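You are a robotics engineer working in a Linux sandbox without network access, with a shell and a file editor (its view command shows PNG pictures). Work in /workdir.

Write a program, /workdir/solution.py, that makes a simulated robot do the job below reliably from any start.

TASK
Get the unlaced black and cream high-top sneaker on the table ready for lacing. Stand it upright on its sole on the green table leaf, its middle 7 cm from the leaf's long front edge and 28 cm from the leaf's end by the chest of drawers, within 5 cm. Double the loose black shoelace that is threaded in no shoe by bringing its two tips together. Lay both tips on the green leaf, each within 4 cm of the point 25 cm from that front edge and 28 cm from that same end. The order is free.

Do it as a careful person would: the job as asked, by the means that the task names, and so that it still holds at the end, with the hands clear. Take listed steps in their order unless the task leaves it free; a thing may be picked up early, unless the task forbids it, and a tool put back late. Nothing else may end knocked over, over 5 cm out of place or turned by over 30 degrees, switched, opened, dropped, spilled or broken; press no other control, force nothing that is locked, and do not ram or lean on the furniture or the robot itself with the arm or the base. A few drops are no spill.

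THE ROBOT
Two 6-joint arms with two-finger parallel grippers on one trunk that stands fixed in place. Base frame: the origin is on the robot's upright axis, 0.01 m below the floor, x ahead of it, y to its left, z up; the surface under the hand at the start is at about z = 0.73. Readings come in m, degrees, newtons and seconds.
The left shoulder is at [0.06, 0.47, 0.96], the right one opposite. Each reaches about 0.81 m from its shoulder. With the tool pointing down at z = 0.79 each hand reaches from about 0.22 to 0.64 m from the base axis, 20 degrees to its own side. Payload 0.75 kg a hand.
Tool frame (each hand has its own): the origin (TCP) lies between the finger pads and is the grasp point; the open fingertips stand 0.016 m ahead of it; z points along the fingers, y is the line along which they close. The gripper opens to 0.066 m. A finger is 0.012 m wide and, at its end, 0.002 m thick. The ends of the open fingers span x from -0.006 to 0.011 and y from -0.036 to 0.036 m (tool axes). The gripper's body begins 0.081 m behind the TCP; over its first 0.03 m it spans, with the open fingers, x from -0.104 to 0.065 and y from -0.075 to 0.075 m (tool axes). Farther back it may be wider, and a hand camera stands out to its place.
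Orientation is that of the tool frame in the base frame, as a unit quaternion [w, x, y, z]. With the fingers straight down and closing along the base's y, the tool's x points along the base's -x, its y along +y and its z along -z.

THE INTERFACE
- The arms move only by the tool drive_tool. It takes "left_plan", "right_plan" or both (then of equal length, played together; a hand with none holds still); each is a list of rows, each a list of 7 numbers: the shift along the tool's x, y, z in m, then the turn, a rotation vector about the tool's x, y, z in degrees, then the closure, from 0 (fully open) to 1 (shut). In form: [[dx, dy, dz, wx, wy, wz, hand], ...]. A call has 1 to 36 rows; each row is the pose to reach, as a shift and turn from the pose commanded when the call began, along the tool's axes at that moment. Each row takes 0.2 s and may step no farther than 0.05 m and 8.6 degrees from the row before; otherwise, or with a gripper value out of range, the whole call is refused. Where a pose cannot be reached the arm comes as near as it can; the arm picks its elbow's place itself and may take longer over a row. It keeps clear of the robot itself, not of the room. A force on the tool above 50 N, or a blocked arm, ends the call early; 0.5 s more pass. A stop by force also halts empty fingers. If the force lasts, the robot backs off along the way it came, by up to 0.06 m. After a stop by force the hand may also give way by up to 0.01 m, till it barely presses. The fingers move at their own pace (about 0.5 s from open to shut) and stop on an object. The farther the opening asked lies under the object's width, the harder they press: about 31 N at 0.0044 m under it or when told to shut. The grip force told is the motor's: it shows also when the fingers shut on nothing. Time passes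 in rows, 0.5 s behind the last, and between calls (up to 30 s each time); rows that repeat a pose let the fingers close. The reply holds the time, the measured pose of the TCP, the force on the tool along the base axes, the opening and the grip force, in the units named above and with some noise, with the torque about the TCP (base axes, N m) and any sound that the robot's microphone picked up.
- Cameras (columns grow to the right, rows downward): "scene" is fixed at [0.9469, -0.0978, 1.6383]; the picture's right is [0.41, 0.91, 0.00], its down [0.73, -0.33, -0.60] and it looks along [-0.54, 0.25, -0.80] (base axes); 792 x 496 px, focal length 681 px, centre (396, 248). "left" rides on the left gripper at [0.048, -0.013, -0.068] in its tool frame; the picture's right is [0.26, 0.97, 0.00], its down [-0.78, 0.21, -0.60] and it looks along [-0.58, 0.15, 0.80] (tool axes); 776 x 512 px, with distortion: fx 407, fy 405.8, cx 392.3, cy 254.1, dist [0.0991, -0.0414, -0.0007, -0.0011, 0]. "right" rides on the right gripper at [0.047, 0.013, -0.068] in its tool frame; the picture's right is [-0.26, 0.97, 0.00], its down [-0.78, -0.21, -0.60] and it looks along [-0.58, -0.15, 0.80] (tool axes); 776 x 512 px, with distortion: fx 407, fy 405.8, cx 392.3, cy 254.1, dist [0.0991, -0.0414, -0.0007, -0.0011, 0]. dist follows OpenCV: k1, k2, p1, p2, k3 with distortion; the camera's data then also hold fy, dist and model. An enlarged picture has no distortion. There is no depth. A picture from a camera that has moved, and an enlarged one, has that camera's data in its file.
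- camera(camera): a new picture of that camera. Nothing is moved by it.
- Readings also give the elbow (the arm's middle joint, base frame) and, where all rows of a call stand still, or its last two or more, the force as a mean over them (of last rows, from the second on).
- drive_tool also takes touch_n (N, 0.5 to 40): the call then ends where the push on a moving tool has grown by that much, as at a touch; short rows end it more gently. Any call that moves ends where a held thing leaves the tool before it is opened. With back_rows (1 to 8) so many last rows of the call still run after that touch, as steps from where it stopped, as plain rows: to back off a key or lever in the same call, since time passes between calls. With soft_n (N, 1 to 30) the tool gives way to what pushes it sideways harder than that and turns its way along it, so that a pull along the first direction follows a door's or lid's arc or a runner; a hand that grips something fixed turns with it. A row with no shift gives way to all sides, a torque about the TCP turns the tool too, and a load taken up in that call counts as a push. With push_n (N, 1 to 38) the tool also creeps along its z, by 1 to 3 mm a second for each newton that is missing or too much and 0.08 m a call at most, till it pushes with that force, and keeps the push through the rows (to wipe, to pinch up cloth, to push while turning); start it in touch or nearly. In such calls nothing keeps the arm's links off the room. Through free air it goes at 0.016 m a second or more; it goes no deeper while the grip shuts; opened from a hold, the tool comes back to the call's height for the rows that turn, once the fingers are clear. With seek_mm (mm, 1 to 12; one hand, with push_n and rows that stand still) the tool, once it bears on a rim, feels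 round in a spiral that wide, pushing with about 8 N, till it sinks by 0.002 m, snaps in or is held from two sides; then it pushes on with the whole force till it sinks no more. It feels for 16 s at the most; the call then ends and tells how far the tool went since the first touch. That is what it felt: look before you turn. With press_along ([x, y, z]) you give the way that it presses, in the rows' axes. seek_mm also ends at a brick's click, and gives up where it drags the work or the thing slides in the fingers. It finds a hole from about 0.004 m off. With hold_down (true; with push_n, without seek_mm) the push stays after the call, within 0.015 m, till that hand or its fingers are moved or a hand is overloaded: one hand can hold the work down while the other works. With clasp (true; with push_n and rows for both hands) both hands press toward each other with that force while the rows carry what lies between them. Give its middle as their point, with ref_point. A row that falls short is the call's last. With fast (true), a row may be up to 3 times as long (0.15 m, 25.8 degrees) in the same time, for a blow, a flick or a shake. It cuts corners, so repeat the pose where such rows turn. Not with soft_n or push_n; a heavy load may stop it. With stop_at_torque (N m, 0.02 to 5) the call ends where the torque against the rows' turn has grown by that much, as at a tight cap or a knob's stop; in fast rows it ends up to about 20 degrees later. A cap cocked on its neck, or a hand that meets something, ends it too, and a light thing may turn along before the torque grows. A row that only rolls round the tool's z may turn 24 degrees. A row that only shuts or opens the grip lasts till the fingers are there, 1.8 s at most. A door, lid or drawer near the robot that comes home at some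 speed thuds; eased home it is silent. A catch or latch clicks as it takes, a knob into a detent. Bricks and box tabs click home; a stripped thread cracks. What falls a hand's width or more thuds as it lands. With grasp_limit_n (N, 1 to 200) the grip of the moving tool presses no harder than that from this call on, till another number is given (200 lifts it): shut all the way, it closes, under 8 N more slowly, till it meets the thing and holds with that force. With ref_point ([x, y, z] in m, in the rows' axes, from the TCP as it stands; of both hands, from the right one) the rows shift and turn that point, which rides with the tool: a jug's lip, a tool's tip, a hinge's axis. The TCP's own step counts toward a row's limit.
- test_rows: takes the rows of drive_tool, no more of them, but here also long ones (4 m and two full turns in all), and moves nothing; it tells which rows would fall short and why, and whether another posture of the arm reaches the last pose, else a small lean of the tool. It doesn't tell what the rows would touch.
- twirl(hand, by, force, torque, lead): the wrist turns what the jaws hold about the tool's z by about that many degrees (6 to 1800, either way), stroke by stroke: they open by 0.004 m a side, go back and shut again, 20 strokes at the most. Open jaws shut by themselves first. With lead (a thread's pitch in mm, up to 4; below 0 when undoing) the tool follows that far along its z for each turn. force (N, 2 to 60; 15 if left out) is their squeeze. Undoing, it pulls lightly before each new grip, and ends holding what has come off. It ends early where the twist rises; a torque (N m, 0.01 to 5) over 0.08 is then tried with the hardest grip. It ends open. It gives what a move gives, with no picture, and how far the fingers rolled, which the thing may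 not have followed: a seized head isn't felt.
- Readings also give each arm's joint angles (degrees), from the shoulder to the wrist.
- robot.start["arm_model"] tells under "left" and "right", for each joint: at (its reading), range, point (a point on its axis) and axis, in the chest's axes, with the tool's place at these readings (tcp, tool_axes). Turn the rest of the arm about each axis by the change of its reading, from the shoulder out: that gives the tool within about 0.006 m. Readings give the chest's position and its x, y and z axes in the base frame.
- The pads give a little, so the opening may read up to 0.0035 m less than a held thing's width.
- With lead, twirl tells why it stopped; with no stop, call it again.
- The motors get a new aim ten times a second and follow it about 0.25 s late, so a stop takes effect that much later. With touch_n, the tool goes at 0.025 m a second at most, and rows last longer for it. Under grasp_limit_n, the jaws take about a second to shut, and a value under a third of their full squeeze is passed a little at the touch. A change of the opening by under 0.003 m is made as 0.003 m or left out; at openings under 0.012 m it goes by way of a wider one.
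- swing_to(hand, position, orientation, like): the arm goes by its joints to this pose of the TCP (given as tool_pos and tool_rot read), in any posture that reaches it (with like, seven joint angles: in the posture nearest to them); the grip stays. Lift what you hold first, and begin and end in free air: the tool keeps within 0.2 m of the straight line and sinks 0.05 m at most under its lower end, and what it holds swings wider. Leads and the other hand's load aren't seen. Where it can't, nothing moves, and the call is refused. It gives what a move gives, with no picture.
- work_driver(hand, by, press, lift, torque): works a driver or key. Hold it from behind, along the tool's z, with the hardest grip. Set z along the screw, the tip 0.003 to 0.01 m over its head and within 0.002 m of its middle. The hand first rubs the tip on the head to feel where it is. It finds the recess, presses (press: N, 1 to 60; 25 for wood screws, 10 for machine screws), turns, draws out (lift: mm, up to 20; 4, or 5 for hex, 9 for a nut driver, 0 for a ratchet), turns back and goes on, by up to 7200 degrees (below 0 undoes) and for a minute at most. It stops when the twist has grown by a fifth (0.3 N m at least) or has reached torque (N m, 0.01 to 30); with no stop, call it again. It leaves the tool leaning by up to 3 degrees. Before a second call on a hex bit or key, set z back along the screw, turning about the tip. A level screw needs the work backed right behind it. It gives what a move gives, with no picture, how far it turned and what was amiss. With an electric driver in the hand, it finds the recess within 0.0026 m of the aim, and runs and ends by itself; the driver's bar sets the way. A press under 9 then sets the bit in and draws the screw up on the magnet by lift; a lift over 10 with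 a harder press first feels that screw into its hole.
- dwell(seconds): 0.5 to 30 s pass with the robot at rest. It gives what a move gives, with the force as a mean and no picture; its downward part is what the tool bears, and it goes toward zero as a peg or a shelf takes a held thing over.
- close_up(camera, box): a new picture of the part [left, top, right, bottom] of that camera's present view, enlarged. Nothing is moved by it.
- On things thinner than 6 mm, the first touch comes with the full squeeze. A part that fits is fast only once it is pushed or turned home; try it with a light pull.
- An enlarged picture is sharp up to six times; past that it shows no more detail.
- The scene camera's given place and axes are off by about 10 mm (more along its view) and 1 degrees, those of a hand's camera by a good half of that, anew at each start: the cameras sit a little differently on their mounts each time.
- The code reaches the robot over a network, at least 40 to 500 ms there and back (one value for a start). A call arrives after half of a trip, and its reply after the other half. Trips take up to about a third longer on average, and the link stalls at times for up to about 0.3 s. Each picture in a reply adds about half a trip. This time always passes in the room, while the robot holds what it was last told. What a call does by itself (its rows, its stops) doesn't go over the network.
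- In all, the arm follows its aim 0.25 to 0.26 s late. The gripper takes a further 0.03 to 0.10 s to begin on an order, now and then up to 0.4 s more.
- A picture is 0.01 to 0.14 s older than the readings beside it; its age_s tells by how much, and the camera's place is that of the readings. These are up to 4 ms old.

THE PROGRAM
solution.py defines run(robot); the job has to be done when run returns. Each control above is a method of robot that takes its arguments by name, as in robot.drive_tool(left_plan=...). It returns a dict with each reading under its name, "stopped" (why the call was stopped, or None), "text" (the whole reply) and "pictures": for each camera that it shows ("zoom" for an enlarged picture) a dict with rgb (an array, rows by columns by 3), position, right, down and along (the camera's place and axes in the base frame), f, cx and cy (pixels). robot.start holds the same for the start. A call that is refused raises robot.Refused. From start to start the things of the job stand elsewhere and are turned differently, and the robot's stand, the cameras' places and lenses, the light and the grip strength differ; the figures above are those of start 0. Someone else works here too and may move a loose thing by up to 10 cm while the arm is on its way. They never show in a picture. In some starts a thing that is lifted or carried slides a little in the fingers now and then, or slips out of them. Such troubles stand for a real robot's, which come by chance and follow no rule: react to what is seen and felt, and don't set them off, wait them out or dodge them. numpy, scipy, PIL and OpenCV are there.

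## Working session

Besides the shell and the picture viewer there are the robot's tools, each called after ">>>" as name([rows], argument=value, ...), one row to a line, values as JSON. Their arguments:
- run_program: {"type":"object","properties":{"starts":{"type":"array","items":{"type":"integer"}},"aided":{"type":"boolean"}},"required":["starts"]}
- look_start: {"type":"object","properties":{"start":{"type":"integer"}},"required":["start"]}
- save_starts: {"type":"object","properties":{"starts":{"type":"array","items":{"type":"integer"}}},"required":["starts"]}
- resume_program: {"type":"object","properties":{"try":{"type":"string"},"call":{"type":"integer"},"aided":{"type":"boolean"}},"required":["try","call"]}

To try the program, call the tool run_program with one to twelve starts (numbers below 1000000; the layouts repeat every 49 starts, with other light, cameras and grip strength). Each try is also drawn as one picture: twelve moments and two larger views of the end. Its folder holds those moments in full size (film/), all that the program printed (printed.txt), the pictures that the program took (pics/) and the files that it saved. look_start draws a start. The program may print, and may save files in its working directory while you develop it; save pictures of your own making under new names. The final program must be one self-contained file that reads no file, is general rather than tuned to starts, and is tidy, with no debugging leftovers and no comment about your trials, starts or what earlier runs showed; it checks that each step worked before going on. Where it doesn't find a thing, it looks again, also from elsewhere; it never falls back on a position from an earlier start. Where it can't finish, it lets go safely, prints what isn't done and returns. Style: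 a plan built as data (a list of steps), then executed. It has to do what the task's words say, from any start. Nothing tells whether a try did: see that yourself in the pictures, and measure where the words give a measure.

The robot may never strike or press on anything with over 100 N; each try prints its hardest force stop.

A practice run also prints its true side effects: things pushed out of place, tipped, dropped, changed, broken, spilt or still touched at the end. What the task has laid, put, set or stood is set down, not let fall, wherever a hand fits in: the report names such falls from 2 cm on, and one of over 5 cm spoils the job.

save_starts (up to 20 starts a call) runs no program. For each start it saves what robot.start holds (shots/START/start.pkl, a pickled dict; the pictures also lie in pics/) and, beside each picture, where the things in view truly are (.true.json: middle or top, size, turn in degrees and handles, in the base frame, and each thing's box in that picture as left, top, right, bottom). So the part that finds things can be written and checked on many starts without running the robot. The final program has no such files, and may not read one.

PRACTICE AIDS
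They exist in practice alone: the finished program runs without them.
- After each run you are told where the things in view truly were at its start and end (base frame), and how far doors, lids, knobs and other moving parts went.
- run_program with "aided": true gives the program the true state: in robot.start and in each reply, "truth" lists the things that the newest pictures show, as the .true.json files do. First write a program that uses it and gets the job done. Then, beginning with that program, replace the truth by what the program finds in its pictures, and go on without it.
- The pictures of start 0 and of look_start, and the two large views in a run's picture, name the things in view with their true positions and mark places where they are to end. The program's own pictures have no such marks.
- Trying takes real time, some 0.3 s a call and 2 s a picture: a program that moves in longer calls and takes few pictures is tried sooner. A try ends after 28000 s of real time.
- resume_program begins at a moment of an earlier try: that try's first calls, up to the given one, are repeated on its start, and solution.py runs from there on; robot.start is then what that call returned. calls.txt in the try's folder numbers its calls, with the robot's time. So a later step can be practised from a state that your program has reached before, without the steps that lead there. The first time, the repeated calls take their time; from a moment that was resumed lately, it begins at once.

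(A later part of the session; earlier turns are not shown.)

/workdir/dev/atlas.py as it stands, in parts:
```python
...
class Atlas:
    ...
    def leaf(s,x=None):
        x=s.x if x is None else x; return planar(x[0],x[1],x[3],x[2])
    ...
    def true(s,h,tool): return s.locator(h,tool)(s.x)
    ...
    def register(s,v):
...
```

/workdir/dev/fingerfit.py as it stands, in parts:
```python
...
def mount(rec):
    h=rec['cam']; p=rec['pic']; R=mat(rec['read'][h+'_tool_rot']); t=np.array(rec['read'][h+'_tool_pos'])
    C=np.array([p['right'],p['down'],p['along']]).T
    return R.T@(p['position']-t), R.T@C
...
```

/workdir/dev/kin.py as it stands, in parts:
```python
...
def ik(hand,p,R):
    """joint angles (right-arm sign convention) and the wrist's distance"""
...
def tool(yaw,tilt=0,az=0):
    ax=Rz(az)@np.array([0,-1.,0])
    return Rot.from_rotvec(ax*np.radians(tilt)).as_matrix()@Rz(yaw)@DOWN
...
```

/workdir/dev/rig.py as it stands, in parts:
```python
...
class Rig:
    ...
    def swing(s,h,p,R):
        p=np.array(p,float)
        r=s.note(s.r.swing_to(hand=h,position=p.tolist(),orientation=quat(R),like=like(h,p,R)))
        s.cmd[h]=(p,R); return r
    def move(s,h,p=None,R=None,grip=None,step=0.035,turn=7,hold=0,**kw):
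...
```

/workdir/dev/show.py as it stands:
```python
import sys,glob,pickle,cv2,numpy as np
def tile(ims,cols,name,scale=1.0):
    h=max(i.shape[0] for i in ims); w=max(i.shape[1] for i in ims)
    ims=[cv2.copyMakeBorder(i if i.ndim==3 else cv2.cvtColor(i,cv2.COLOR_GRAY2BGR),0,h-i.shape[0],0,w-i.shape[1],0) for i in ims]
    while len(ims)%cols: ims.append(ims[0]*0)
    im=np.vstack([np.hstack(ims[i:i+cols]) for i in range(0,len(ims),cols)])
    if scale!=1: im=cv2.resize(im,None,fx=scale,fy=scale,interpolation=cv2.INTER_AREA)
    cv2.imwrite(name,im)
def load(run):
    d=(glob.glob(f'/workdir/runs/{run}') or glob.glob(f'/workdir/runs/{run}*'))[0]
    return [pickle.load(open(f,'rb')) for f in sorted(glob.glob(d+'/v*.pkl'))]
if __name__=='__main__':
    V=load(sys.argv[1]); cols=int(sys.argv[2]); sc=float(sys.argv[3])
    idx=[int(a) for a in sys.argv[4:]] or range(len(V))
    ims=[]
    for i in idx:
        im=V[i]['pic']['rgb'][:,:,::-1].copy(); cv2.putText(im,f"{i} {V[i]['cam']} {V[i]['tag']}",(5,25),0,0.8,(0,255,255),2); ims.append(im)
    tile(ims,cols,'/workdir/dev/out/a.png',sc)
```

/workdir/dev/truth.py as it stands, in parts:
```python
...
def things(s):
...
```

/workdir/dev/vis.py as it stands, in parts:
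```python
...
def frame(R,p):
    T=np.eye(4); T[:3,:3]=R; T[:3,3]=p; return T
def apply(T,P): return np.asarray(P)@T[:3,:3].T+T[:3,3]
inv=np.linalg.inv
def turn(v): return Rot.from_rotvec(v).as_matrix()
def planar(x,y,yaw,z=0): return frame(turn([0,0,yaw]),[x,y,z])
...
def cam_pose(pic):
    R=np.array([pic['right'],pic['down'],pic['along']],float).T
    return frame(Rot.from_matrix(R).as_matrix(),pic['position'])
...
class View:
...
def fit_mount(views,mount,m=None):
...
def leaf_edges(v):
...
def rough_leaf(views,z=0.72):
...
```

View /workdir/dev/out/a.png

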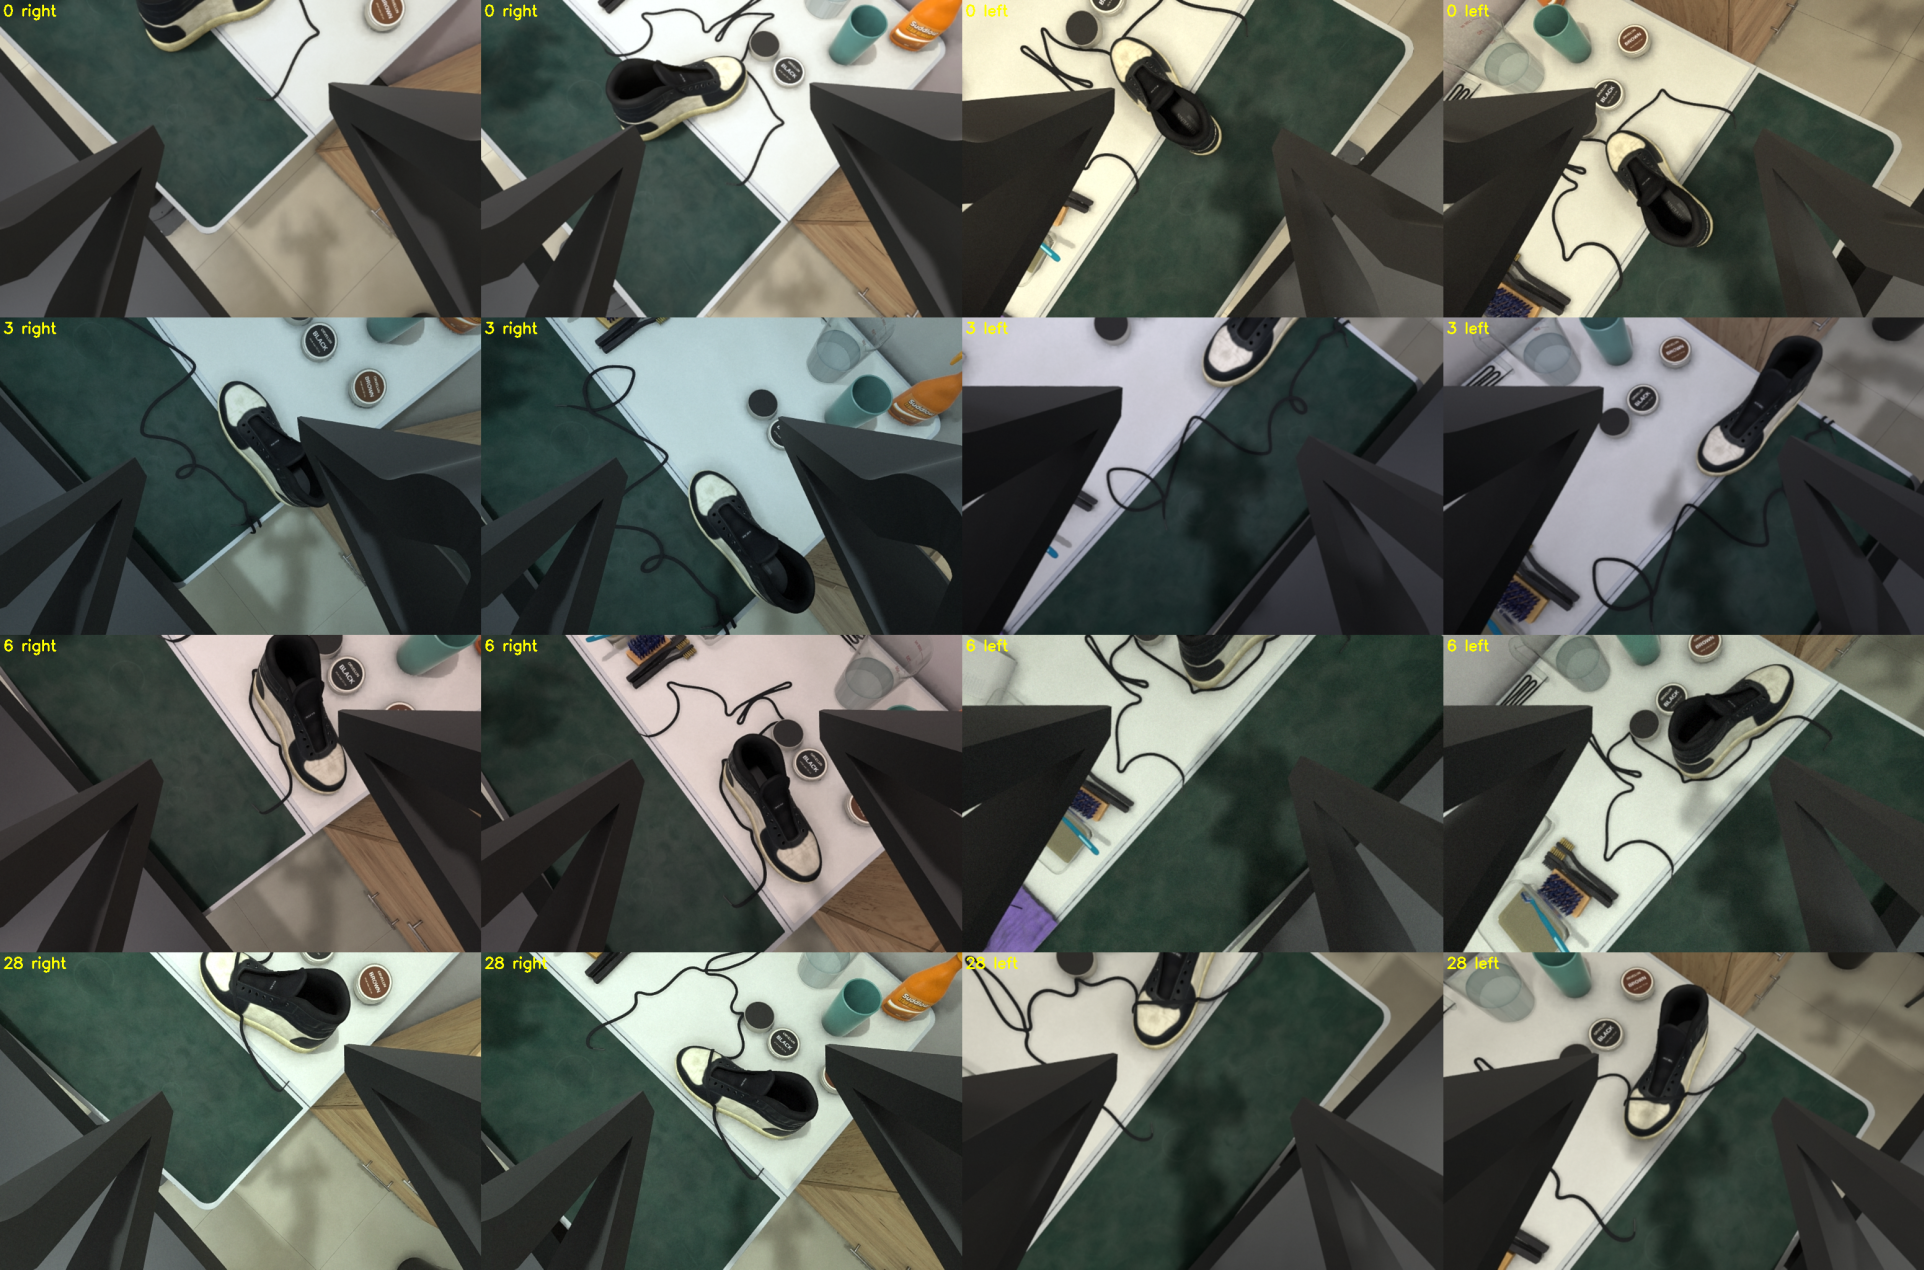

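```bash
cd /workdir/dev; cat > exp.py <<'E'
import sys; sys.path.insert(0,'/workdir/dev')
from rig import *
from atlas import *
np.set_printoptions(precision=3,suppress=True,linewidth=200)
def err(A,B): return (A[:3,3]-B[:3,3])*1000, Rot.from_matrix(A[:3,:3]@B[:3,:3].T).as_rotvec(degrees=True)
class Exp(Rig):
    def __init__(s,robot):
        super().__init__(robot); s.things={}
        st=robot.start; s.M={h:inv(s.read(h))@cam_pose(st['pictures'][h]) for h in ('left','right')}
    def read(s,h): p,R=s.pose(h); return frame(R,p)
    def snap(s,cam,tag=''):
        pic=super().snap(cam,tag)
        for t in s.truth or []: s.things[t['name']]=t
        return pic
    def go(s,h,p,yaw,tilt,az,swing=False):
        k=1 if h=='right' else -1
        if swing: s.swing(h,(p[0],k*p[1],p[2]),tool(k*yaw,tilt,k*az))
        else: s.move(h,(p[0],k*p[1],p[2]),tool(k*yaw,tilt,k*az),hold=2)
    PARK=((0.33,-0.36,1.15),-135,35,25)
    def view(s,h,pic,opening=0.066):
        M2=s.A.mount[h] if hasattr(s,'A') else s.M2[h]
        v=View(pic,M2,opening); v.hand=h; v.tool=v.read@inv(s.M[h]); v.read=v.tool@M2; v.edges=leaf_edges(v); return v
    def look(s,h,tag=''):
        v=s.view(h,s.snap(h,tag),s.last[h+'_opening']); s.A.register(v); return v
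    def survey(s):
        for h in ('left','right'):
            p,R=s.cmd[h]; s.move(h,[p[0],p[1],1.08])
        for h in ('left','right'): s.go(h,*s.PARK,swing=True)
        s.M2={}; views=[]
        for h in ('right','left'):
            pics=[]
            for pose in (((0.36,-0.13,1.17),-115,38,45),((0.42,-0.08,1.17),-115,52,45)):
                s.go(h,*pose); pics.append(s.snap(h))
            s.go(h,*s.PARK)
            d,_=fit_mount([View(p,s.M[h]) for p in pics+[s.r.start['pictures'][h]]],s.M[h]); s.M2[h]=s.M[h].copy(); s.M2[h][:3,3]+=d
            views+=[s.view(h,p) for p in pics]
        A=Atlas(rough_leaf(views)); A.mount=s.M2
        for v in views: A.register(v)
        for v in views: v.update()
        s.A=A; s.views=views
    def true_leaf(s):
        L=s.things['table front leaf']; a=np.radians(L['yaw']); u=-np.array([np.cos(a),np.sin(a)])
        if u[1]<0: u=-u
        v=np.array([u[1],-u[0]]); o=np.array(L['top'][:2])-u*L['size'][0]/2-v*L['size'][1]/2
        return planar(o[0],o[1],np.arctan2(v[1],v[0]),L['top'][2])
    def shoe(s):
        t=s.things['high-top sneaker']; T=inv(s.true_leaf())@planar(t['centre'][0],t['centre'][1],np.radians(t['yaw'])); T[2,3]=0; return T
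    def tell(s,tag,cam='scene'):
        s.snap(cam,tag); t=s.things['high-top sneaker']; g=[v for k,v in s.things.items() if 'tongue' in k]
        print(tag,'shoe',apply(inv(s.true_leaf()),t['centre']),'yaw',t['yaw'],'tilt',t['tilt'],'foot',t['foot_top_z'][0]-s.true_leaf()[2,3])
    def toread(s,h,T):
        R=s.A.leaf()@T
        for i in range(3): R=R@inv(s.A.true(h,R))@T
        return R
    def here(s,h): return s.A.true(h,s.read(h))
    def reach(s,h,T,fix=0,swing=False,**kw):
        R=s.toread(h,T)
        if swing: s.swing(h,R[:3,3],R[:3,:3])
        else: r=s.move(h,R[:3,3],R[:3,:3],**kw)
        for i in range(fix):
            N=s.read(h); print('   err',*err(N,R)); p,Q=s.cmd[h]
            s.move(h,p+R[:3,3]-N[:3,3],R[:3,:3]@N[:3,:3].T@Q,hold=1)
        print('  at',*err(s.here(h),T),s.last['stopped'],s.last[h+'_force'],s.last[h+'_opening'])
    def shift(s,h,d,**kw):
        p,R=s.cmd[h]; r=s.move(h,p+s.A.leaf()[:3,:3]@np.array(d,float),R,**kw)
        print('  shift',s.here(h)[:3,3],r['stopped'],r[h+'_force'],r.get(h+'_mean force'),r[h+'_wrist_torque'],r[h+'_opening'],r[h+'_finger_force']); return r
def collar(phi,tilt=0,flip=0,z=0.118):
    a=np.radians(phi); p=np.array([-0.083-0.043*np.cos(a),0.032*np.sin(a),z]); n=np.array([-np.cos(a)/0.043,np.sin(a)/0.032,0]); n/=np.linalg.norm(n)
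    y=n*(-1 if flip else 1); zz=turn(n*np.radians(tilt))@[0,0,-1.]
    return frame(np.c_[np.cross(y,zz),y,zz],p)
def up(T,d): T=T.copy(); T[2,3]+=d; return T
def best(g,Sh,phis):
    out=[]
    for h in ('left','right'):
      for phi in phis:
        for tilt in range(-45,46,5):
          for flip in (0,1):
            T=Sh@collar(phi,tilt,flip); ok=True
            for R in (g.A.leaf()@T,g.A.leaf()@up(T,0.07)):
                j,d=ik(h,R[:3,3],R[:3,:3]); ok&=d<0.585 and abs(j[3])<165 and abs(j[5])<165 and 8<j[4]<115
            if ok: out.append((abs(tilt)+abs(j[5])/50,h,phi,tilt,flip))
    return sorted(out)
E
cat > ../solution.py <<'E'
import sys; sys.path.insert(0,'/workdir/dev')
from exp import *
def run(robot):
    g=Exp(robot); g.survey(); g.tell('start')
    Sh=g.shoe()
    for phi in (0,45,90):
        c=best(g,Sh,(phi,-phi)); print(phi,c[:2])
        if not c: continue
        _,h,phi,tilt,flip=c[0]; T=Sh@collar(phi,tilt,flip)
        g.reach(h,up(T,0.2),swing=True); g.move(h,grip=0.25); g.reach(h,up(T,0.07),fix=2,step=0.02,hold=1); g.snap(h,'above')
        g.shift(h,[0,0,-0.07],step=0.01,hold=2); g.snap(h,'in'); g.shift(h,[0,0,0],grip=1,hold=4); g.tell('shut')
        g.shift(h,[0,0,0.05],step=0.005,hold=3); g.tell('lifted'); g.snap(h,'lifted')
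        g.shift(h,[0,0,0.03],step=0.005,hold=8); g.tell('lifted')
        g.shift(h,[0,0,-0.08],step=0.005,hold=2); g.tell('down'); g.shift(h,[0,0,0],grip=0.25,hold=2); g.shift(h,[0,0,0.1],step=0.01); g.tell('free'); g.shift(h,[0,0,0.1],grip=0)
        g.go(h,*g.PARK,swing=True); Sh=g.shoe()
E
```

```text
(no output)
```

>>> run_program(starts=[0], aided=true)

```text
start 0: the program ran to its end; ended at 149 s after 81 calls; force stops 0; side effects: none; picture: runs/008_start0/film.png
truly, at the start (base frame, m): high-top sneaker middle [0.531, 0.126, 0.805], turned -8.0 degrees; table front leaf top [0.327, 0.387, 0.73], turned -86.0 degrees; lace tip middle [0.468, 0.337, 0.731], turned 79.0 degrees; lace tip middle [0.487, -0.075, 0.731], turned 134.0 degrees; left-foot high-top tongue middle [0.534, 0.125, 0.818], turned to -0.6 degrees (shut -14.0, open 5.0); brass wire brush middle [0.611, 0.41, 0.734], turned 12.0 degrees; brass wire brush middle [0.606, 0.428, 0.743], turned 15.0 degrees; steel wire brush middle [0.607, 0.445, 0.734], turned 14.0 degrees; scrubbing brush middle [0.602, 0.471, 0.747], turned 13.0 degrees; shoelace middle [0.682, 0.176, 0.731]; toothbrush middle [0.576, 0.516, 0.768], turned 14.0 degrees; plastic tub middle [0.598, 0.555, 0.752], turned -82.0 degrees
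truly, at the end (base frame, m): high-top sneaker middle [0.522, 0.132, 0.805], turned -12.0 degrees; table front leaf top [0.327, 0.387, 0.73], turned -86.0 degrees; lace tip middle [0.468, 0.337, 0.731], turned 79.0 degrees; lace tip middle [0.487, -0.075, 0.731], turned 134.0 degrees; left-foot high-top tongue middle [0.524, 0.132, 0.816], turned to -2.3 degrees (shut -14.0, open 5.0)
truly, parts that move: left-foot high-top tongue turns from -14 (shut) to 5 (open) degrees: -0.6 at the start, -2.3 to -0.6 on the way, -2.3 at the end
1.6] [7.2, -7.27, 10.45] [0.06, 0.74, -0.06] 0.0161 31.1
shut shoe [0.335 0.328 0.078] yaw -8.0 tilt 2 foot -0.0010000000000000009
  shift [0.212 0.333 0.136] None [-0.7, 0.9, -14.4] [-0.87, 0.3, -14.56] [-0.45, 0.25, 0.01] 0.014 31.1
lifted shoe [0.328 0.341 0.092] yaw -8.0 tilt 7 foot 0.009000000000000008
  shift [0.214 0.331 0.166] None [2.3, -3.2, -13.5] [1.31, -2.21, -14.07] [-0.48, 0.29, 0.02] 0.0138 31.1
lifted shoe [0.329 0.34  0.123] yaw -7.0 tilt 7 foot 0.040000000000000036
  shift [0.217 0.327 0.122] None [5.6, -6.9, 14.8] [6.11, -6.84, 15.09] [0.59, 1.26, -0.15] 0.0136 31.4
down shoe [0.334 0.335 0.084] yaw -7.0 tilt 6 foot -0.0030000000000000027
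  shift [0.22  0.327 0.12 ] None [3.4, -3.5, 5.8] [4.75, -4.32, 7.4] [0.15, 0.27, 0.01] 0.0495 0.0
  shift [0.218 0.33  0.194] None [-1.9, 1.0, -8.7] None [-0.21, -0.26, -0.08] 0.0495 0.0
free shoe [0.337 0.342 0.075] yaw -6.0 tilt 0 foot 0.0
  shift [0.221 0.326 0.305] None [-11.8, 10.4, -9.8] None [-0.21, -0.15, -0.04] 0.0655 0.0
90 [(np.float64(0.6068421320755845), 'left', 90, 0, 0), (np.float64(0.7297947862937499), 'left', -90, 0, 1)]
  at [-0.588  1.819 -6.487] [0.547 0.613 0.498] None [-19.9, 14.4, -10.4] 0.0655
   err [ 0.054  0.121 -1.908] [0.099 0.358 0.05 ]
   err [ 0.054  0.121 -2.008] [0.099 0.358 0.05 ]
  at [-0.695  0.987 -4.582] [0.242 0.34  0.042] None [2.3, -1.5, 2.7] 0.0495
  shift [0.26  0.388 0.12 ] None [3.2, -1.9, 6.0] [4.13, -2.18, 5.78] [0.22, 0.29, 0.02] 0.0495 0.1
  shift [0.26  0.389 0.119] None [4.0, -2.4, 10.4] [3.06, -1.96, 8.62] [0.54, -0.08, 0.36] 0.0133 31.1
shut shoe [0.337 0.346 0.078] yaw -6.0 tilt 3 foot -0.0010000000000000009
  shift [0.254 0.395 0.137] None [-1.8, 1.7, -14.0] [-0.55, 1.07, -14.88] [0.06, -0.08, 0.01] 0.0117 31.1
lifted shoe [0.322 0.345 0.088] yaw -12.0 tilt 6 foot -0.0020000000000000018
  shift [0.255 0.394 0.166] None [-0.2, 0.6, -15.0] [-0.39, 0.81, -15.02] [0.01, -0.09, -0.03] 0.0117 31.1
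lifted shoe [0.323 0.343 0.117] yaw -12.0 tilt 6 foot 0.026000000000000023
  shift [0.257 0.388 0.121] None [0.4, -1.0, 8.8] [0.29, -1.52, 8.68] [0.59, 0.21, 0.05] 0.0115 30.6
down shoe [0.329 0.336 0.08 ] yaw -11.0 tilt 5 foot 0.0
  shift [0.257 0.388 0.118] None [-6.2, 3.8, 4.0] [-4.74, 2.71, 4.57] [0.08, 0.26, 0.0] 0.0497 0.1
  shift [0.257 0.389 0.196] None [-1.7, 0.7, -8.0] None [-0.26, -0.21, -0.02] 0.0497 0.0
free shoe [0.327 0.33  0.075] yaw -12.0 tilt 0 foot 0.0
  shift [0.261 0.386 0.298] None [-3.2, 3.0, -8.8] None [-0.23, -0.18, -0.07] 0.0655 0.3
```

```bash
cd /workdir; head -32 runs/008_start0/printed.txt; python3 dev/show.py 008 4 0.6 5 6 8 9 13 14 16 17 21 22 24 25
```

```text
start shoe [0.335 0.323 0.075] yaw -8.0 tilt 0 foot 0.0
0 [(np.float64(1.0852895692446696), 'left', 0, 0, 1), (np.float64(1.0852895692446696), 'left', 0, 0, 1)]
  at [-0.417  1.897 -6.379] [0.669 0.788 0.346] None [-13.3, 13.8, -7.1] 0.066
   err [-0.678  0.758 -1.588] [ 0.204  0.252 -0.088]
   err [-0.678  1.058 -3.288] [ 0.449  0.326 -0.09 ]
  at [-0.603  0.922 -3.242] [0.476 0.283 0.158] None [-8.5, 8.3, -2.3] 0.0499
  shift [0.213 0.348 0.122] None [2.9, -3.3, 6.4] [3.66, -2.85, 6.5] [0.33, 0.2, -0.01] 0.0499 0.0
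  shift [0.212 0.347 0.121] None [-0.1, -1.2, 9.1] [1.63, -0.86, 8.34] [0.14, 0.24, -0.07] 0.0239 30.8
shut shoe [0.335 0.328 0.08 ] yaw -6.0 tilt 2 foot -0.0010000000000000009
  shift [0.204 0.353 0.139] None [-0.4, 0.5, -16.0] [-1.06, 0.17, -14.8] [-0.29, 0.31, 0.02] 0.0214 30.8
lifted shoe [0.327 0.335 0.097] yaw -7.0 tilt 2 foot 0.015000000000000013
  shift [0.206 0.352 0.168] None [-1.2, 0.6, -15.1] [-0.65, 0.1, -14.99] [-0.3, 0.34, -0.03] 0.0212 30.8
lifted shoe [0.329 0.332 0.127] yaw -7.0 tilt 2 foot 0.04500000000000004
  shift [0.209 0.348 0.123] None [7.3, -7.0, 17.0] [6.75, -7.34, 17.6] [1.19, 1.6, -0.05] 0.0212 30.7
down shoe [0.334 0.328 0.087] yaw -7.0 tilt 5 foot -0.0010000000000000009
  shift [0.21  0.346 0.121] None [0.2, -2.4, 5.5] [1.65, -3.21, 7.57] [0.2, 0.29, 0.03] 0.049 0.1
  shift [0.21  0.349 0.198] None [-1.8, 1.2, -8.3] None [-0.24, -0.27, -0.01] 0.0492 0.0
free shoe [0.336 0.325 0.075] yaw -9.0 tilt 0 foot 0.0
  shift [0.214 0.346 0.3  ] None [-4.0, 2.8, -8.9] None [-0.24, -0.19, -0.04] 0.066 0.0
45 [(np.float64(0.02104289162848456), 'left', -45, 0, 1), (np.float64(1.3552123726711125), 'left', 45, 0, 0)]
  at [-0.153  1.561 -6.888] [0.826 0.662 0.467] None [-19.1, 18.6, -11.2] 0.066
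   err [ 0.29   0.859 -1.741] [0.143 0.129 0.172]
   err [-0.21   0.459 -1.741] [0.141 0.127 0.025]
  at [-1.499  1.404 -1.904] [0.454 0.477 0.029] None [-13.2, 13.9, -2.7] 0.0499
  shift [0.22  0.325 0.123] None [3.5, -5.3, 9.9] [4.1, -4.89, 8.91] [0.45, 0.15, -0.05] 0.0499 0.0
  shift [0.219 0.325 0.121] None [8.6, -8.7, 11.6] [7.2, -7.27, 10.45] [0.06, 0.74, -0.06] 0.0161 31.1
shut shoe [0.335 0.328 0.078] yaw -8.0 tilt 2 foot -0.0010000000000000009
  shift [0.212 0.333 0.136] None [-0.7, 0.9, -14.4] [-0.87, 0.3, -14.56] [-0.45, 0.25, 0.01] 0.014 31.1
lifted shoe [0.328 0.341 0.092] yaw -8.0 tilt 7 foot 0.009000000000000008
  shift [0.214 0.331 0.166] None [2.3, -3.2, -13.5] [1.31, -2.21, -14.07] [-0.48, 0.29, 0.02] 0.0138 31.1
lifted shoe [0.329 0.34  0.123] yaw -7.0 tilt 7 foot 0.040000000000000036
  shift [0.217 0.327 0.122] None [5.6, -6.9, 14.8] [6.11, -6.84, 15.09] [0.59, 1.26, -0.15] 0.0136 31.4
```

View /workdir/dev/out/a.png

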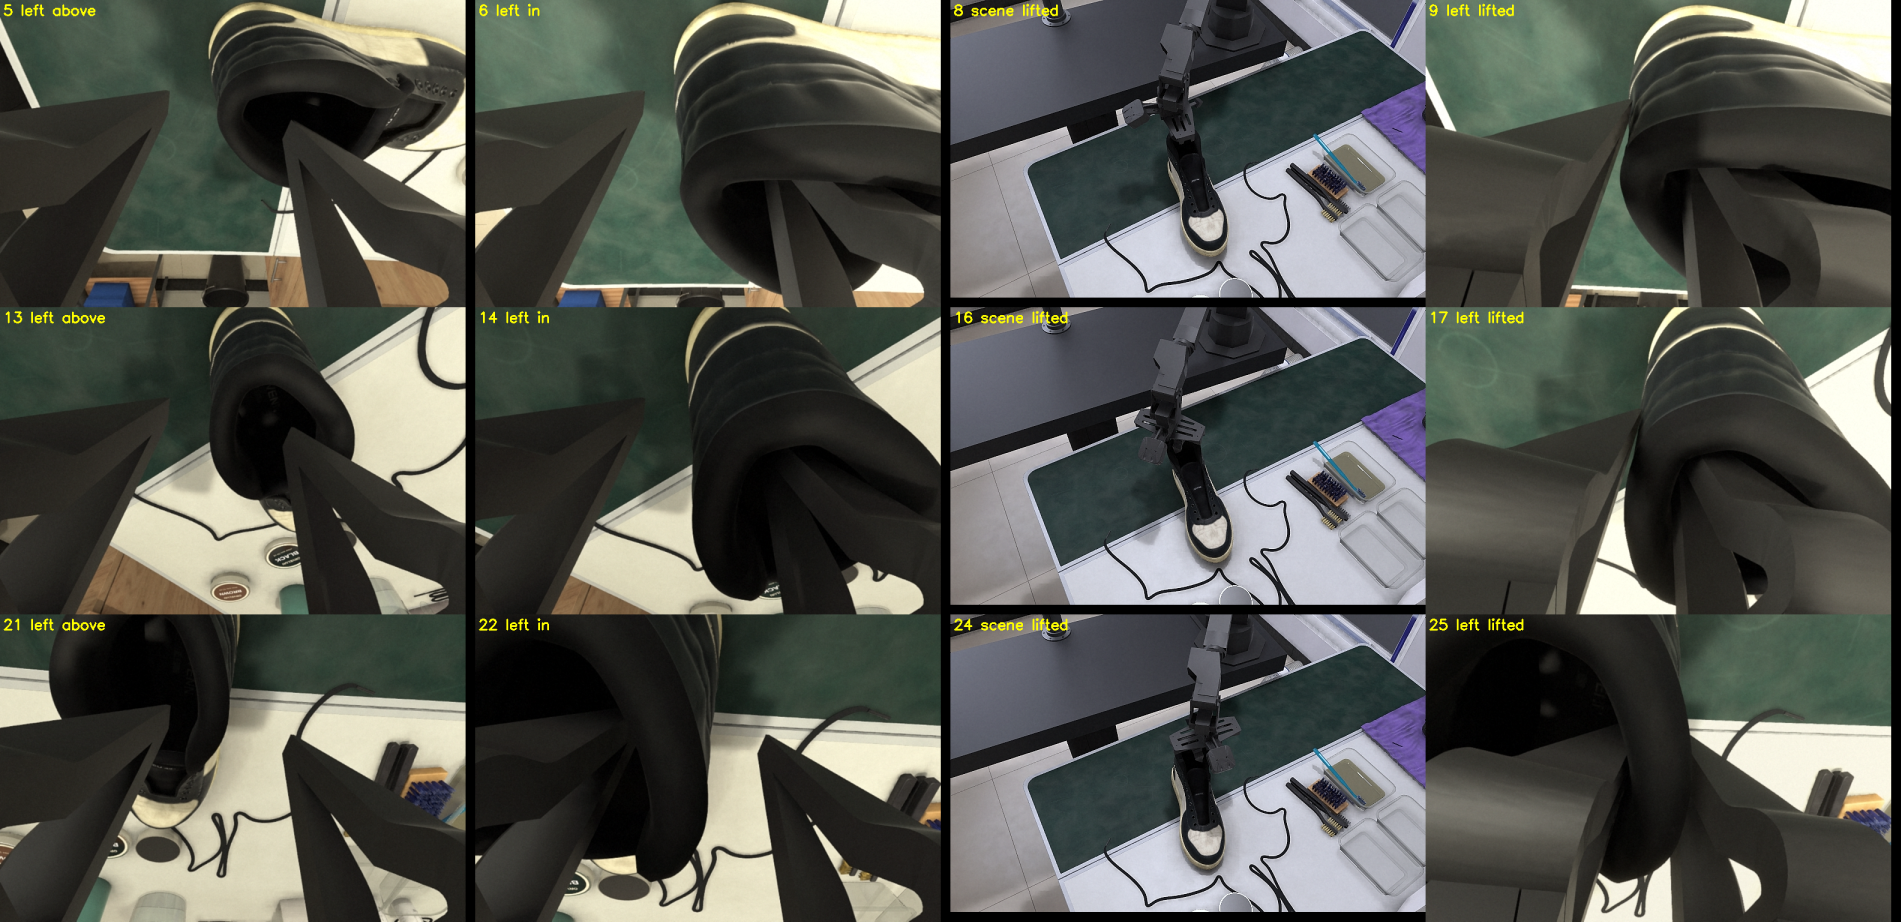

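```bash
cd /workdir/dev; cat >> exp.py <<'E'
def tips(g):
    g.snap('scene'); out=[]
    for t in g.truth:
        if t['name']=='lace tip':
            T=inv(g.true_leaf())@planar(*t['centre'][:2],np.radians(t['yaw']),t['centre'][2]); out.append(T); print('tip',T[:3,3],np.degrees(np.arctan2(T[1,0],T[0,0])).round())
    return out
def pinch(p,ang,tilt=0):
    d=np.array([np.cos(ang),np.sin(ang),0]); y=np.array([-d[1],d[0],0]); z=turn(y*np.radians(tilt))@[0,0,-1.]
    return frame(np.c_[np.cross(y,z),y,z],p)
E
cat > ../solution.py <<'E'
import sys; sys.path.insert(0,'/workdir/dev')
from exp import *
def run(robot):
    g=Exp(robot); g.survey(); g.tell('start')
    Sh=g.shoe(); h='left'
    G=collar(0,0,1); T=Sh@G
    g.reach(h,up(T,0.2),swing=True); g.move(h,grip=0.25); g.reach(h,up(T,0.07),fix=1,step=0.02,hold=1)
    g.shift(h,[0,0,-0.07],step=0.01,hold=2); g.shift(h,[0,0,0],grip=1,hold=4)
    g.shift(h,[0,0,0.06],step=0.005,hold=3); g.tell('lifted')
    E=planar(0.08,0.28,np.radians(-90))@G
    g.reach(h,up(E,0.06),step=0.012,turn=4,hold=2); g.tell('over'); g.shift(h,[0,0,-0.06],step=0.005,hold=2); g.tell('down')
    g.shift(h,[0,0,0],grip=0.25,hold=2); g.shift(h,[0,0,0.1],step=0.01); g.tell('free'); g.shift(h,[0,0,0.1],grip=0)
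    g.go(h,*g.PARK,swing=True)
    print([t for t in g.truth if 'lace' in t['name']])
    for h,k in (('left',0),('right',1)):
        t=sorted(tips(g),key=lambda T:-T[1,3])[k]; d=t[:2,0]*np.sign(t[0,0]); ang=np.arctan2(d[1],d[0])
        p=t[:3,3]+np.r_[d,0]*0.018; p[2]=0.016
        T=pinch(p,ang+np.pi); R=g.A.leaf()@T; print(ik(h,R[:3,3],R[:3,:3]))
        g.reach(h,up(T,0.2),swing=True); g.look(h,'high'); g.reach(h,up(T,0.08),step=0.02,hold=2); g.look(h,'mid'); g.move(h,grip=0.5); g.reach(h,up(T,0.025),fix=1,step=0.02,hold=1); g.snap(h,'above')
        g.shift(h,[0,0,-0.06],step=0.005,touch_n=4); g.shift(h,[0,0,0],hold=2); g.snap(h,'touch')
        g.shift(h,[0,0,0],grip=1,hold=4); g.snap(h,'shut'); g.shift(h,[0,0,0.05],step=0.005,hold=3); g.snap(h,'lifted'); tips(g)
        az=np.arctan2(*(apply(g.A.leaf(),[0.25,0.28,0])-SH[h])[1::-1])-g.A.x[3]
        E=frame(turn(np.array([np.sin(az),-np.cos(az),0])*np.radians(25))@pinch([0,0,0],np.pi)[:3,:3],[0.268,0.28+(0.01 if k==0 else -0.01),0.016]); R=g.A.leaf()@E; print(ik(h,R[:3,3],R[:3,:3]))
        g.reach(h,up(E,0.03),step=0.012,turn=4,hold=2,fix=1); g.snap(h,'over'); tips(g)
        g.shift(h,[0,0,-0.06],step=0.005,touch_n=4); g.shift(h,[0,0,0],grip=0.8,hold=3); g.snap(h,'opened'); g.shift(h,[0,0,0.08],step=0.01,hold=1); g.snap(h,'left'); g.shift(h,[0,0,0.15],grip=0)
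        g.go(h,*g.PARK,swing=True)
    tips(g)
E
```

```text
(no output)
```

>>> run_program(starts=[0], aided=true)

```text
start 0: the program crashed; ended at 117 s after 62 calls; force stops 0; side effects: none; picture: runs/009_start0/film.png
truly, at the start (base frame, m): high-top sneaker middle [0.531, 0.126, 0.805], turned -8.0 degrees; table front leaf top [0.327, 0.387, 0.73], turned -86.0 degrees; lace tip middle [0.468, 0.337, 0.731], turned 79.0 degrees; lace tip middle [0.487, -0.075, 0.731], turned 134.0 degrees; left-foot high-top tongue middle [0.534, 0.125, 0.818], turned to -0.6 degrees (shut -14.0, open 5.0); brass wire brush middle [0.611, 0.41, 0.734], turned 12.0 degrees; brass wire brush middle [0.606, 0.428, 0.743], turned 15.0 degrees; steel wire brush middle [0.607, 0.445, 0.734], turned 14.0 degrees; scrubbing brush middle [0.602, 0.471, 0.747], turned 13.0 degrees; shoelace middle [0.682, 0.176, 0.731]; toothbrush middle [0.576, 0.516, 0.768], turned 14.0 degrees; plastic tub middle [0.598, 0.555, 0.752], turned -82.0 degrees
truly, at the end (base frame, m): high-top sneaker middle [0.274, 0.062, 0.805], turned -89.0 degrees; table front leaf top [0.327, 0.387, 0.73], turned -86.0 degrees; lace tip middle [0.487, -0.075, 0.731], turned 134.0 degrees; left-foot high-top tongue middle [0.274, 0.059, 0.818], turned to -1.2 degrees (shut -14.0, open 5.0)
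truly, parts that move: left-foot high-top tongue turns from -14 (shut) to 5 (open) degrees: -0.6 at the start, -1.2 to -0.6 on the way, -1.2 at the end
t [-4.6, 1.7, 3.5] None [0.03, -0.49, -0.07] 0.0327 0.1
  shift [0.291 0.555 0.015] None [-4.8, 0.8, 2.8] [-4.46, 0.44, 3.32] [0.01, -0.49, -0.03] 0.0327 0.0
  shift [0.291 0.555 0.015] None [-5.0, 0.4, -0.8] [-3.76, 0.42, -0.11] [0.0, -0.35, -0.02] 0.0 23.9
  shift [0.286 0.558 0.054] None [0.0, -0.7, -9.7] [-0.9, 0.28, -9.34] [-0.15, -0.35, 0.1] 0.0 24.2
tip [0.287 0.538 0.001] 75.0
tip [0.277 0.125 0.001] 130.0
(array([-42.176,  44.523,  88.652,  -2.784,  21.869, 135.056]), np.float64(0.4730697402173251))
   err [-1.493  4.31   1.061] [0.656 0.396 0.077]
  at [ 0.296 -0.241  0.372] [ 0.017 -0.276 -0.138] None [-11.1, 10.9, 5.0] 0.0
tip [0.287 0.538 0.001] 75.0
tip [0.277 0.125 0.001] 130.0
  shift [0.267 0.289 0.016] stopped in row 8 (left hand): the force on the tool changed by as much as was asked; the commanded pose now lies on the row's line, as far along as the tool got [-1.4, 2.4, 2.8] None [-0.18, -0.16, 0.02] 0.0 23.8
  shift [0.267 0.286 0.018] None [-5.3, 2.9, 0.0] [-3.34, 1.58, 0.78] [-0.23, -0.18, 0.01] 0.0122 0.1
  shift [0.263 0.292 0.078] None [-2.6, 1.0, -8.9] None [-0.26, -0.22, 0.01] 0.0131 0.0
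  shift [0.27  0.289 0.228] None [-1.2, 1.5, -9.2] None [-0.26, -0.18, 0.03] 0.066 0.1
tip [0.287 0.538 0.001] 75.0
tip [0.277 0.125 0.001] 130.0
(array([ 40.984,  67.881,  36.025,  -0.   ,  76.094, -94.139]), np.float64(0.5918628899884741))
Traceback (most recent call last):
  File "solution.py", line 19, in run
    g.reach(h,up(T,0.2),swing=True); g.look(h,'high'); g.reach(h,up(T,0.08),step=0.02,hold=2); g.look(h,'mid'); g.move(h,grip=0.5); g.reach(h,up(T,0.025),fix=1,step=0.02,hold=1); g.snap(h,'above')
    ~~~~~~~^^^^^^^^^^^^^^^^^^^^^^^^
  File "/workdir/dev/exp.py", line 58, in reach
    if swing: s.swing(h,R[:3,3],R[:3,:3])
              ~~~~~~~^^^^^^^^^^^^^^^^^^^^
  File "/workdir/dev/rig.py", line 19, in swing
    r=s.note(s.r.swing_to(hand=h,position=p.tolist(),orientation=quat(R),like=like(h,p,R)))
             ~~~~~~~~~~~~^^^^^^^^^^^^^^^^^^^^^^^^^^^^^^^^^^^^^^^^^^^^^^^^^^^^^^^^^^^^^^^^^
Refused: it found no way there; nothing moved
```

```bash
cd /workdir; cut -c1-220 runs/009_start0/printed.txt | head -36; python3 - <<'E'
import sys; sys.path.insert(0,'/workdir/dev')
from show import *
print([(i,v['cam'],v['tag']) for i,v in enumerate(load('009'))])
E
python3 dev/show.py 009 3 0.8 10 11 12 13 14 15
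```

```text
start shoe [0.335 0.323 0.075] yaw -8.0 tilt 0 foot 0.0
  at [-0.285  1.22  -6.828] [0.697 0.556 0.321] None [-16.1, 16.3, -11.1] 0.066
   err [-0.04   0.439 -1.745] [0.427 0.347 0.064]
  at [ 0.053  0.138 -3.825] [0.183 0.094 0.142] None [5.9, -4.1, 5.4] 0.0499
  shift [0.212 0.348 0.12 ] None [4.0, -3.6, 7.6] [3.25, -3.85, 6.93] [0.36, 0.17, -0.02] 0.0499 0.2
  shift [0.212 0.348 0.12 ] None [5.6, -4.2, 11.0] [4.99, -4.34, 9.81] [0.31, 0.42, -0.05] 0.0244 31.1
  shift [0.203 0.355 0.145] None [0.0, -0.4, -14.5] [-0.68, 0.3, -14.82] [-0.31, 0.36, 0.02] 0.0209 30.6
lifted shoe [0.326 0.331 0.107] yaw -9.0 tilt 3 foot 0.02300000000000002
  at [ -0.713   4.322 -16.381] [2.462 1.492 0.319] None [11.6, -13.5, -9.0] 0.0209
over shoe [0.08  0.288 0.123] yaw -86.0 tilt 4 foot 0.03700000000000003
  shift [0.079 0.409 0.122] None [1.4, -2.9, 22.8] [1.67, -1.86, 22.79] [1.99, 0.64, -0.03] 0.0209 30.9
down shoe [0.08  0.285 0.087] yaw -87.0 tilt 5 foot -0.0020000000000000018
  shift [0.079 0.406 0.119] None [-0.1, -1.8, 8.1] [0.49, -1.4, 11.06] [0.17, 0.02, -0.1] 0.0499 0.1
  shift [0.077 0.41  0.202] None [-1.0, -0.3, -9.6] None [-0.3, -0.13, 0.01] 0.0499 0.0
free shoe [0.074 0.277 0.075] yaw -89.0 tilt 0 foot 0.0
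  shift [0.081 0.406 0.301] None [-0.7, -0.1, -7.9] None [-0.16, -0.27, 0.03] 0.066 0.0
[{'name': 'lace tip', 'centre': [0.468, 0.337, 0.731], 'size': [0.022, 0.003, 0.003], 'yaw': 79.0, 'tilt': 2, 'foot_top_z': [0.73, 0.733]}, {'name': 'lace tip', 'centre': [0.487, -0.075, 0.731], 'size': [0.022, 0.003, 0.
tip [0.287 0.538 0.001] 75.0
tip [0.277 0.125 0.001] 130.0
(array([-15.165,  35.605, 102.739,  -0.   ,  41.657,  85.092]), np.float64(0.423081489163878))
  at [-4.04   0.033 -5.156] [0.496 0.672 0.203] None [-16.4, 3.9, -3.1] 0.066
  at [-0.349 -0.687 -0.219] [ 0.292  0.31  -0.037] None [3.1, -2.2, 6.5] 0.066
   err [-0.605 -0.806 -0.551] [ 0.093  0.323 -0.258]
  at [-0.398  0.424 -1.453] [-0.063  0.189 -0.095] None [5.6, -2.4, 4.8] 0.0329
  shift [0.291 0.555 0.015] stopped in row 7 (left hand): the force on the tool changed by as much as was asked; the commanded pose now lies on the row's line, as far along as the tool got [-4.6, 1.7, 3.5] None [0.03, -0
  shift [0.291 0.555 0.015] None [-4.8, 0.8, 2.8] [-4.46, 0.44, 3.32] [0.01, -0.49, -0.03] 0.0327 0.0
  shift [0.291 0.555 0.015] None [-5.0, 0.4, -0.8] [-3.76, 0.42, -0.11] [0.0, -0.35, -0.02] 0.0 23.9
  shift [0.286 0.558 0.054] None [0.0, -0.7, -9.7] [-0.9, 0.28, -9.34] [-0.15, -0.35, 0.1] 0.0 24.2
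tip [0.287 0.538 0.001] 75.0
tip [0.277 0.125 0.001] 130.0
(array([-42.176,  44.523,  88.652,  -2.784,  21.869, 135.056]), np.float64(0.4730697402173251))
   err [-1.493  4.31   1.061] [0.656 0.396 0.077]
  at [ 0.296 -0.241  0.372] [ 0.017 -0.276 -0.138] None [-11.1, 10.9, 5.0] 0.0
tip [0.287 0.538 0.001] 75.0
tip [0.277 0.125 0.001] 130.0
  shift [0.267 0.289 0.016] stopped in row 8 (left hand): the force on the tool changed by as much as was asked; the commanded pose now lies on the row's line, as far along as the tool got [-1.4, 2.4, 2.8] None [-0.18, -
[(0, 'right', ''), (1, 'right', ''), (2, 'left', ''), (3, 'left', ''), (4, 'scene', 'start'), (5, 'scene', 'lifted'), (6, 'scene', 'over'), (7, 'scene', 'down'), (8, 'scene', 'free'), (9, 'scene', ''), (10, 'left', 'high'), (11, 'left', 'mid'), (12, 'left', 'above'), (13, 'left', 'touch'), (14, 'left', 'shut'), (15, 'left', 'lifted'), (16, 'scene', ''), (17, 'left', 'over'), (18, 'scene', ''), (19, 'left', 'opened'), (20, 'left', 'left'), (21, 'scene', '')]
```

View /workdir/dev/out/a.png

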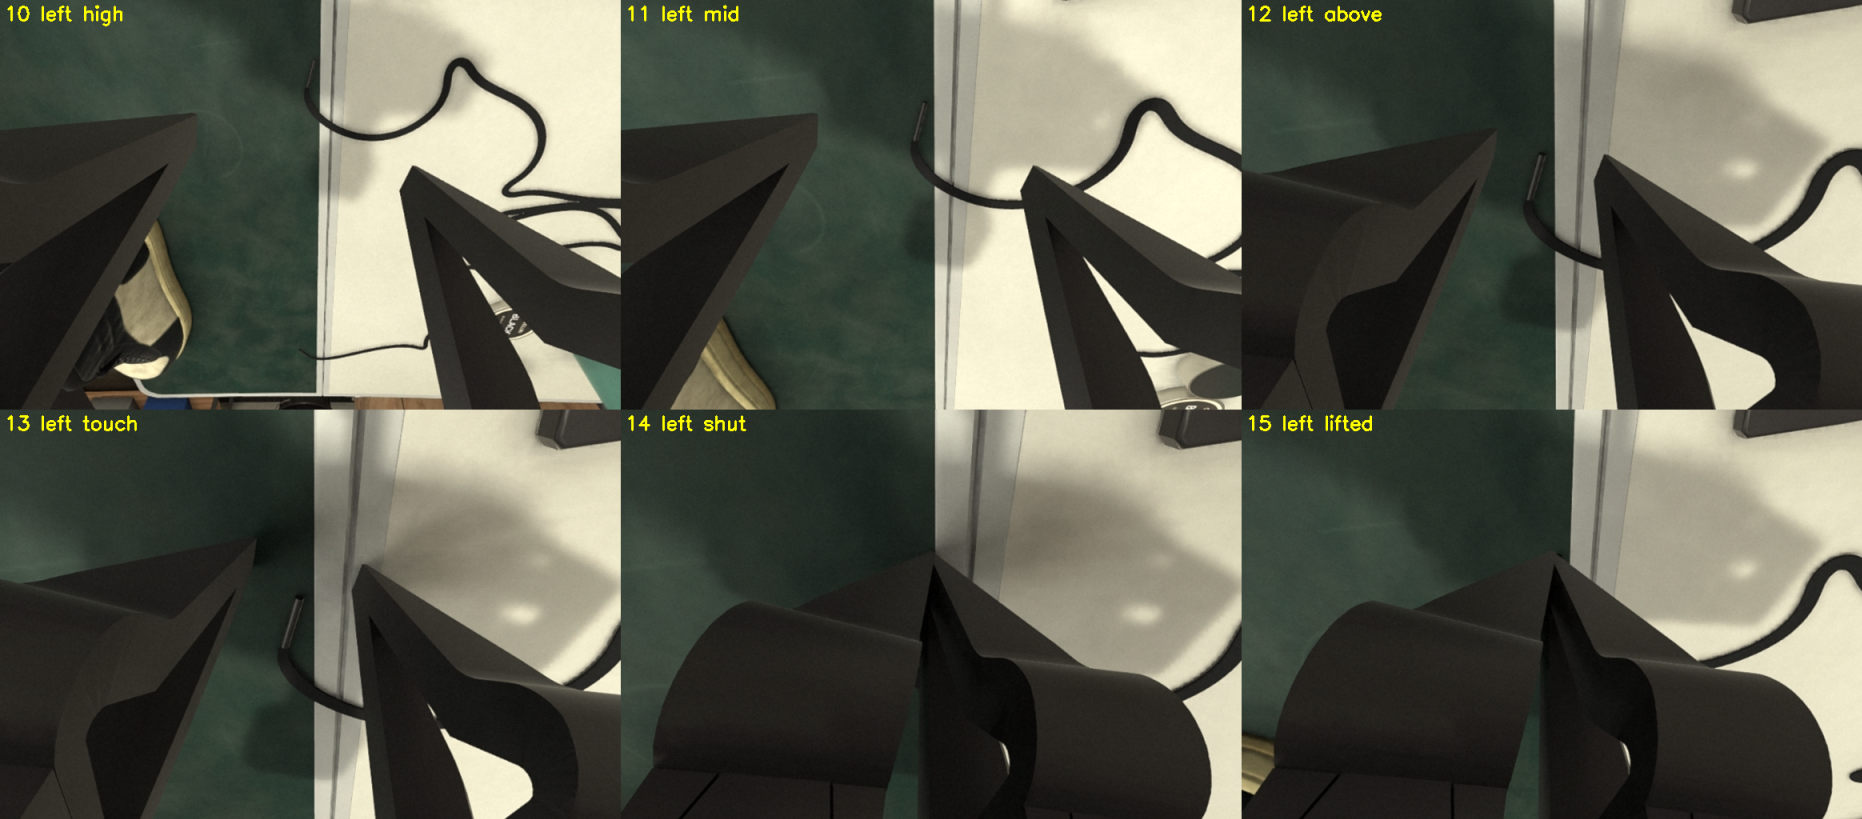

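```bash
cd /workdir; python3 - <<'E'
s=open('solution.py').read()
s=s.replace("d=t[:2,0]*np.sign(t[0,0])","d=-t[:2,0]").replace("np.r_[d,0]*0.018","np.r_[d,0]*(0.006 if k==0 else 0.022)")
s=s.replace("T=pinch(p,ang+np.pi);","T=pinch(p,ang+np.pi) if k==0 else pinch(p,ang+np.pi,0);")
s=s.replace("g.reach(h,up(T,0.2),swing=True); g.look(h,'high')","g.reach(h,up(T,0.15),swing=True); g.look(h,'high')")
s=s.replace("@pinch([0,0,0],np.pi)[:3,:3],[0.268,","@pinch([0,0,0],np.pi if k else np.pi*0.75)[:3,:3],[0.262,")
s=s.replace("g.shift(h,[0,0,0.15],grip=0)\n        g.go","g.shift(h,[0,0,0.08],grip=0); g.snap(h,'after')\n        g.go")
open('solution.py','w').write(s)
E
```

```text
(no output)
```

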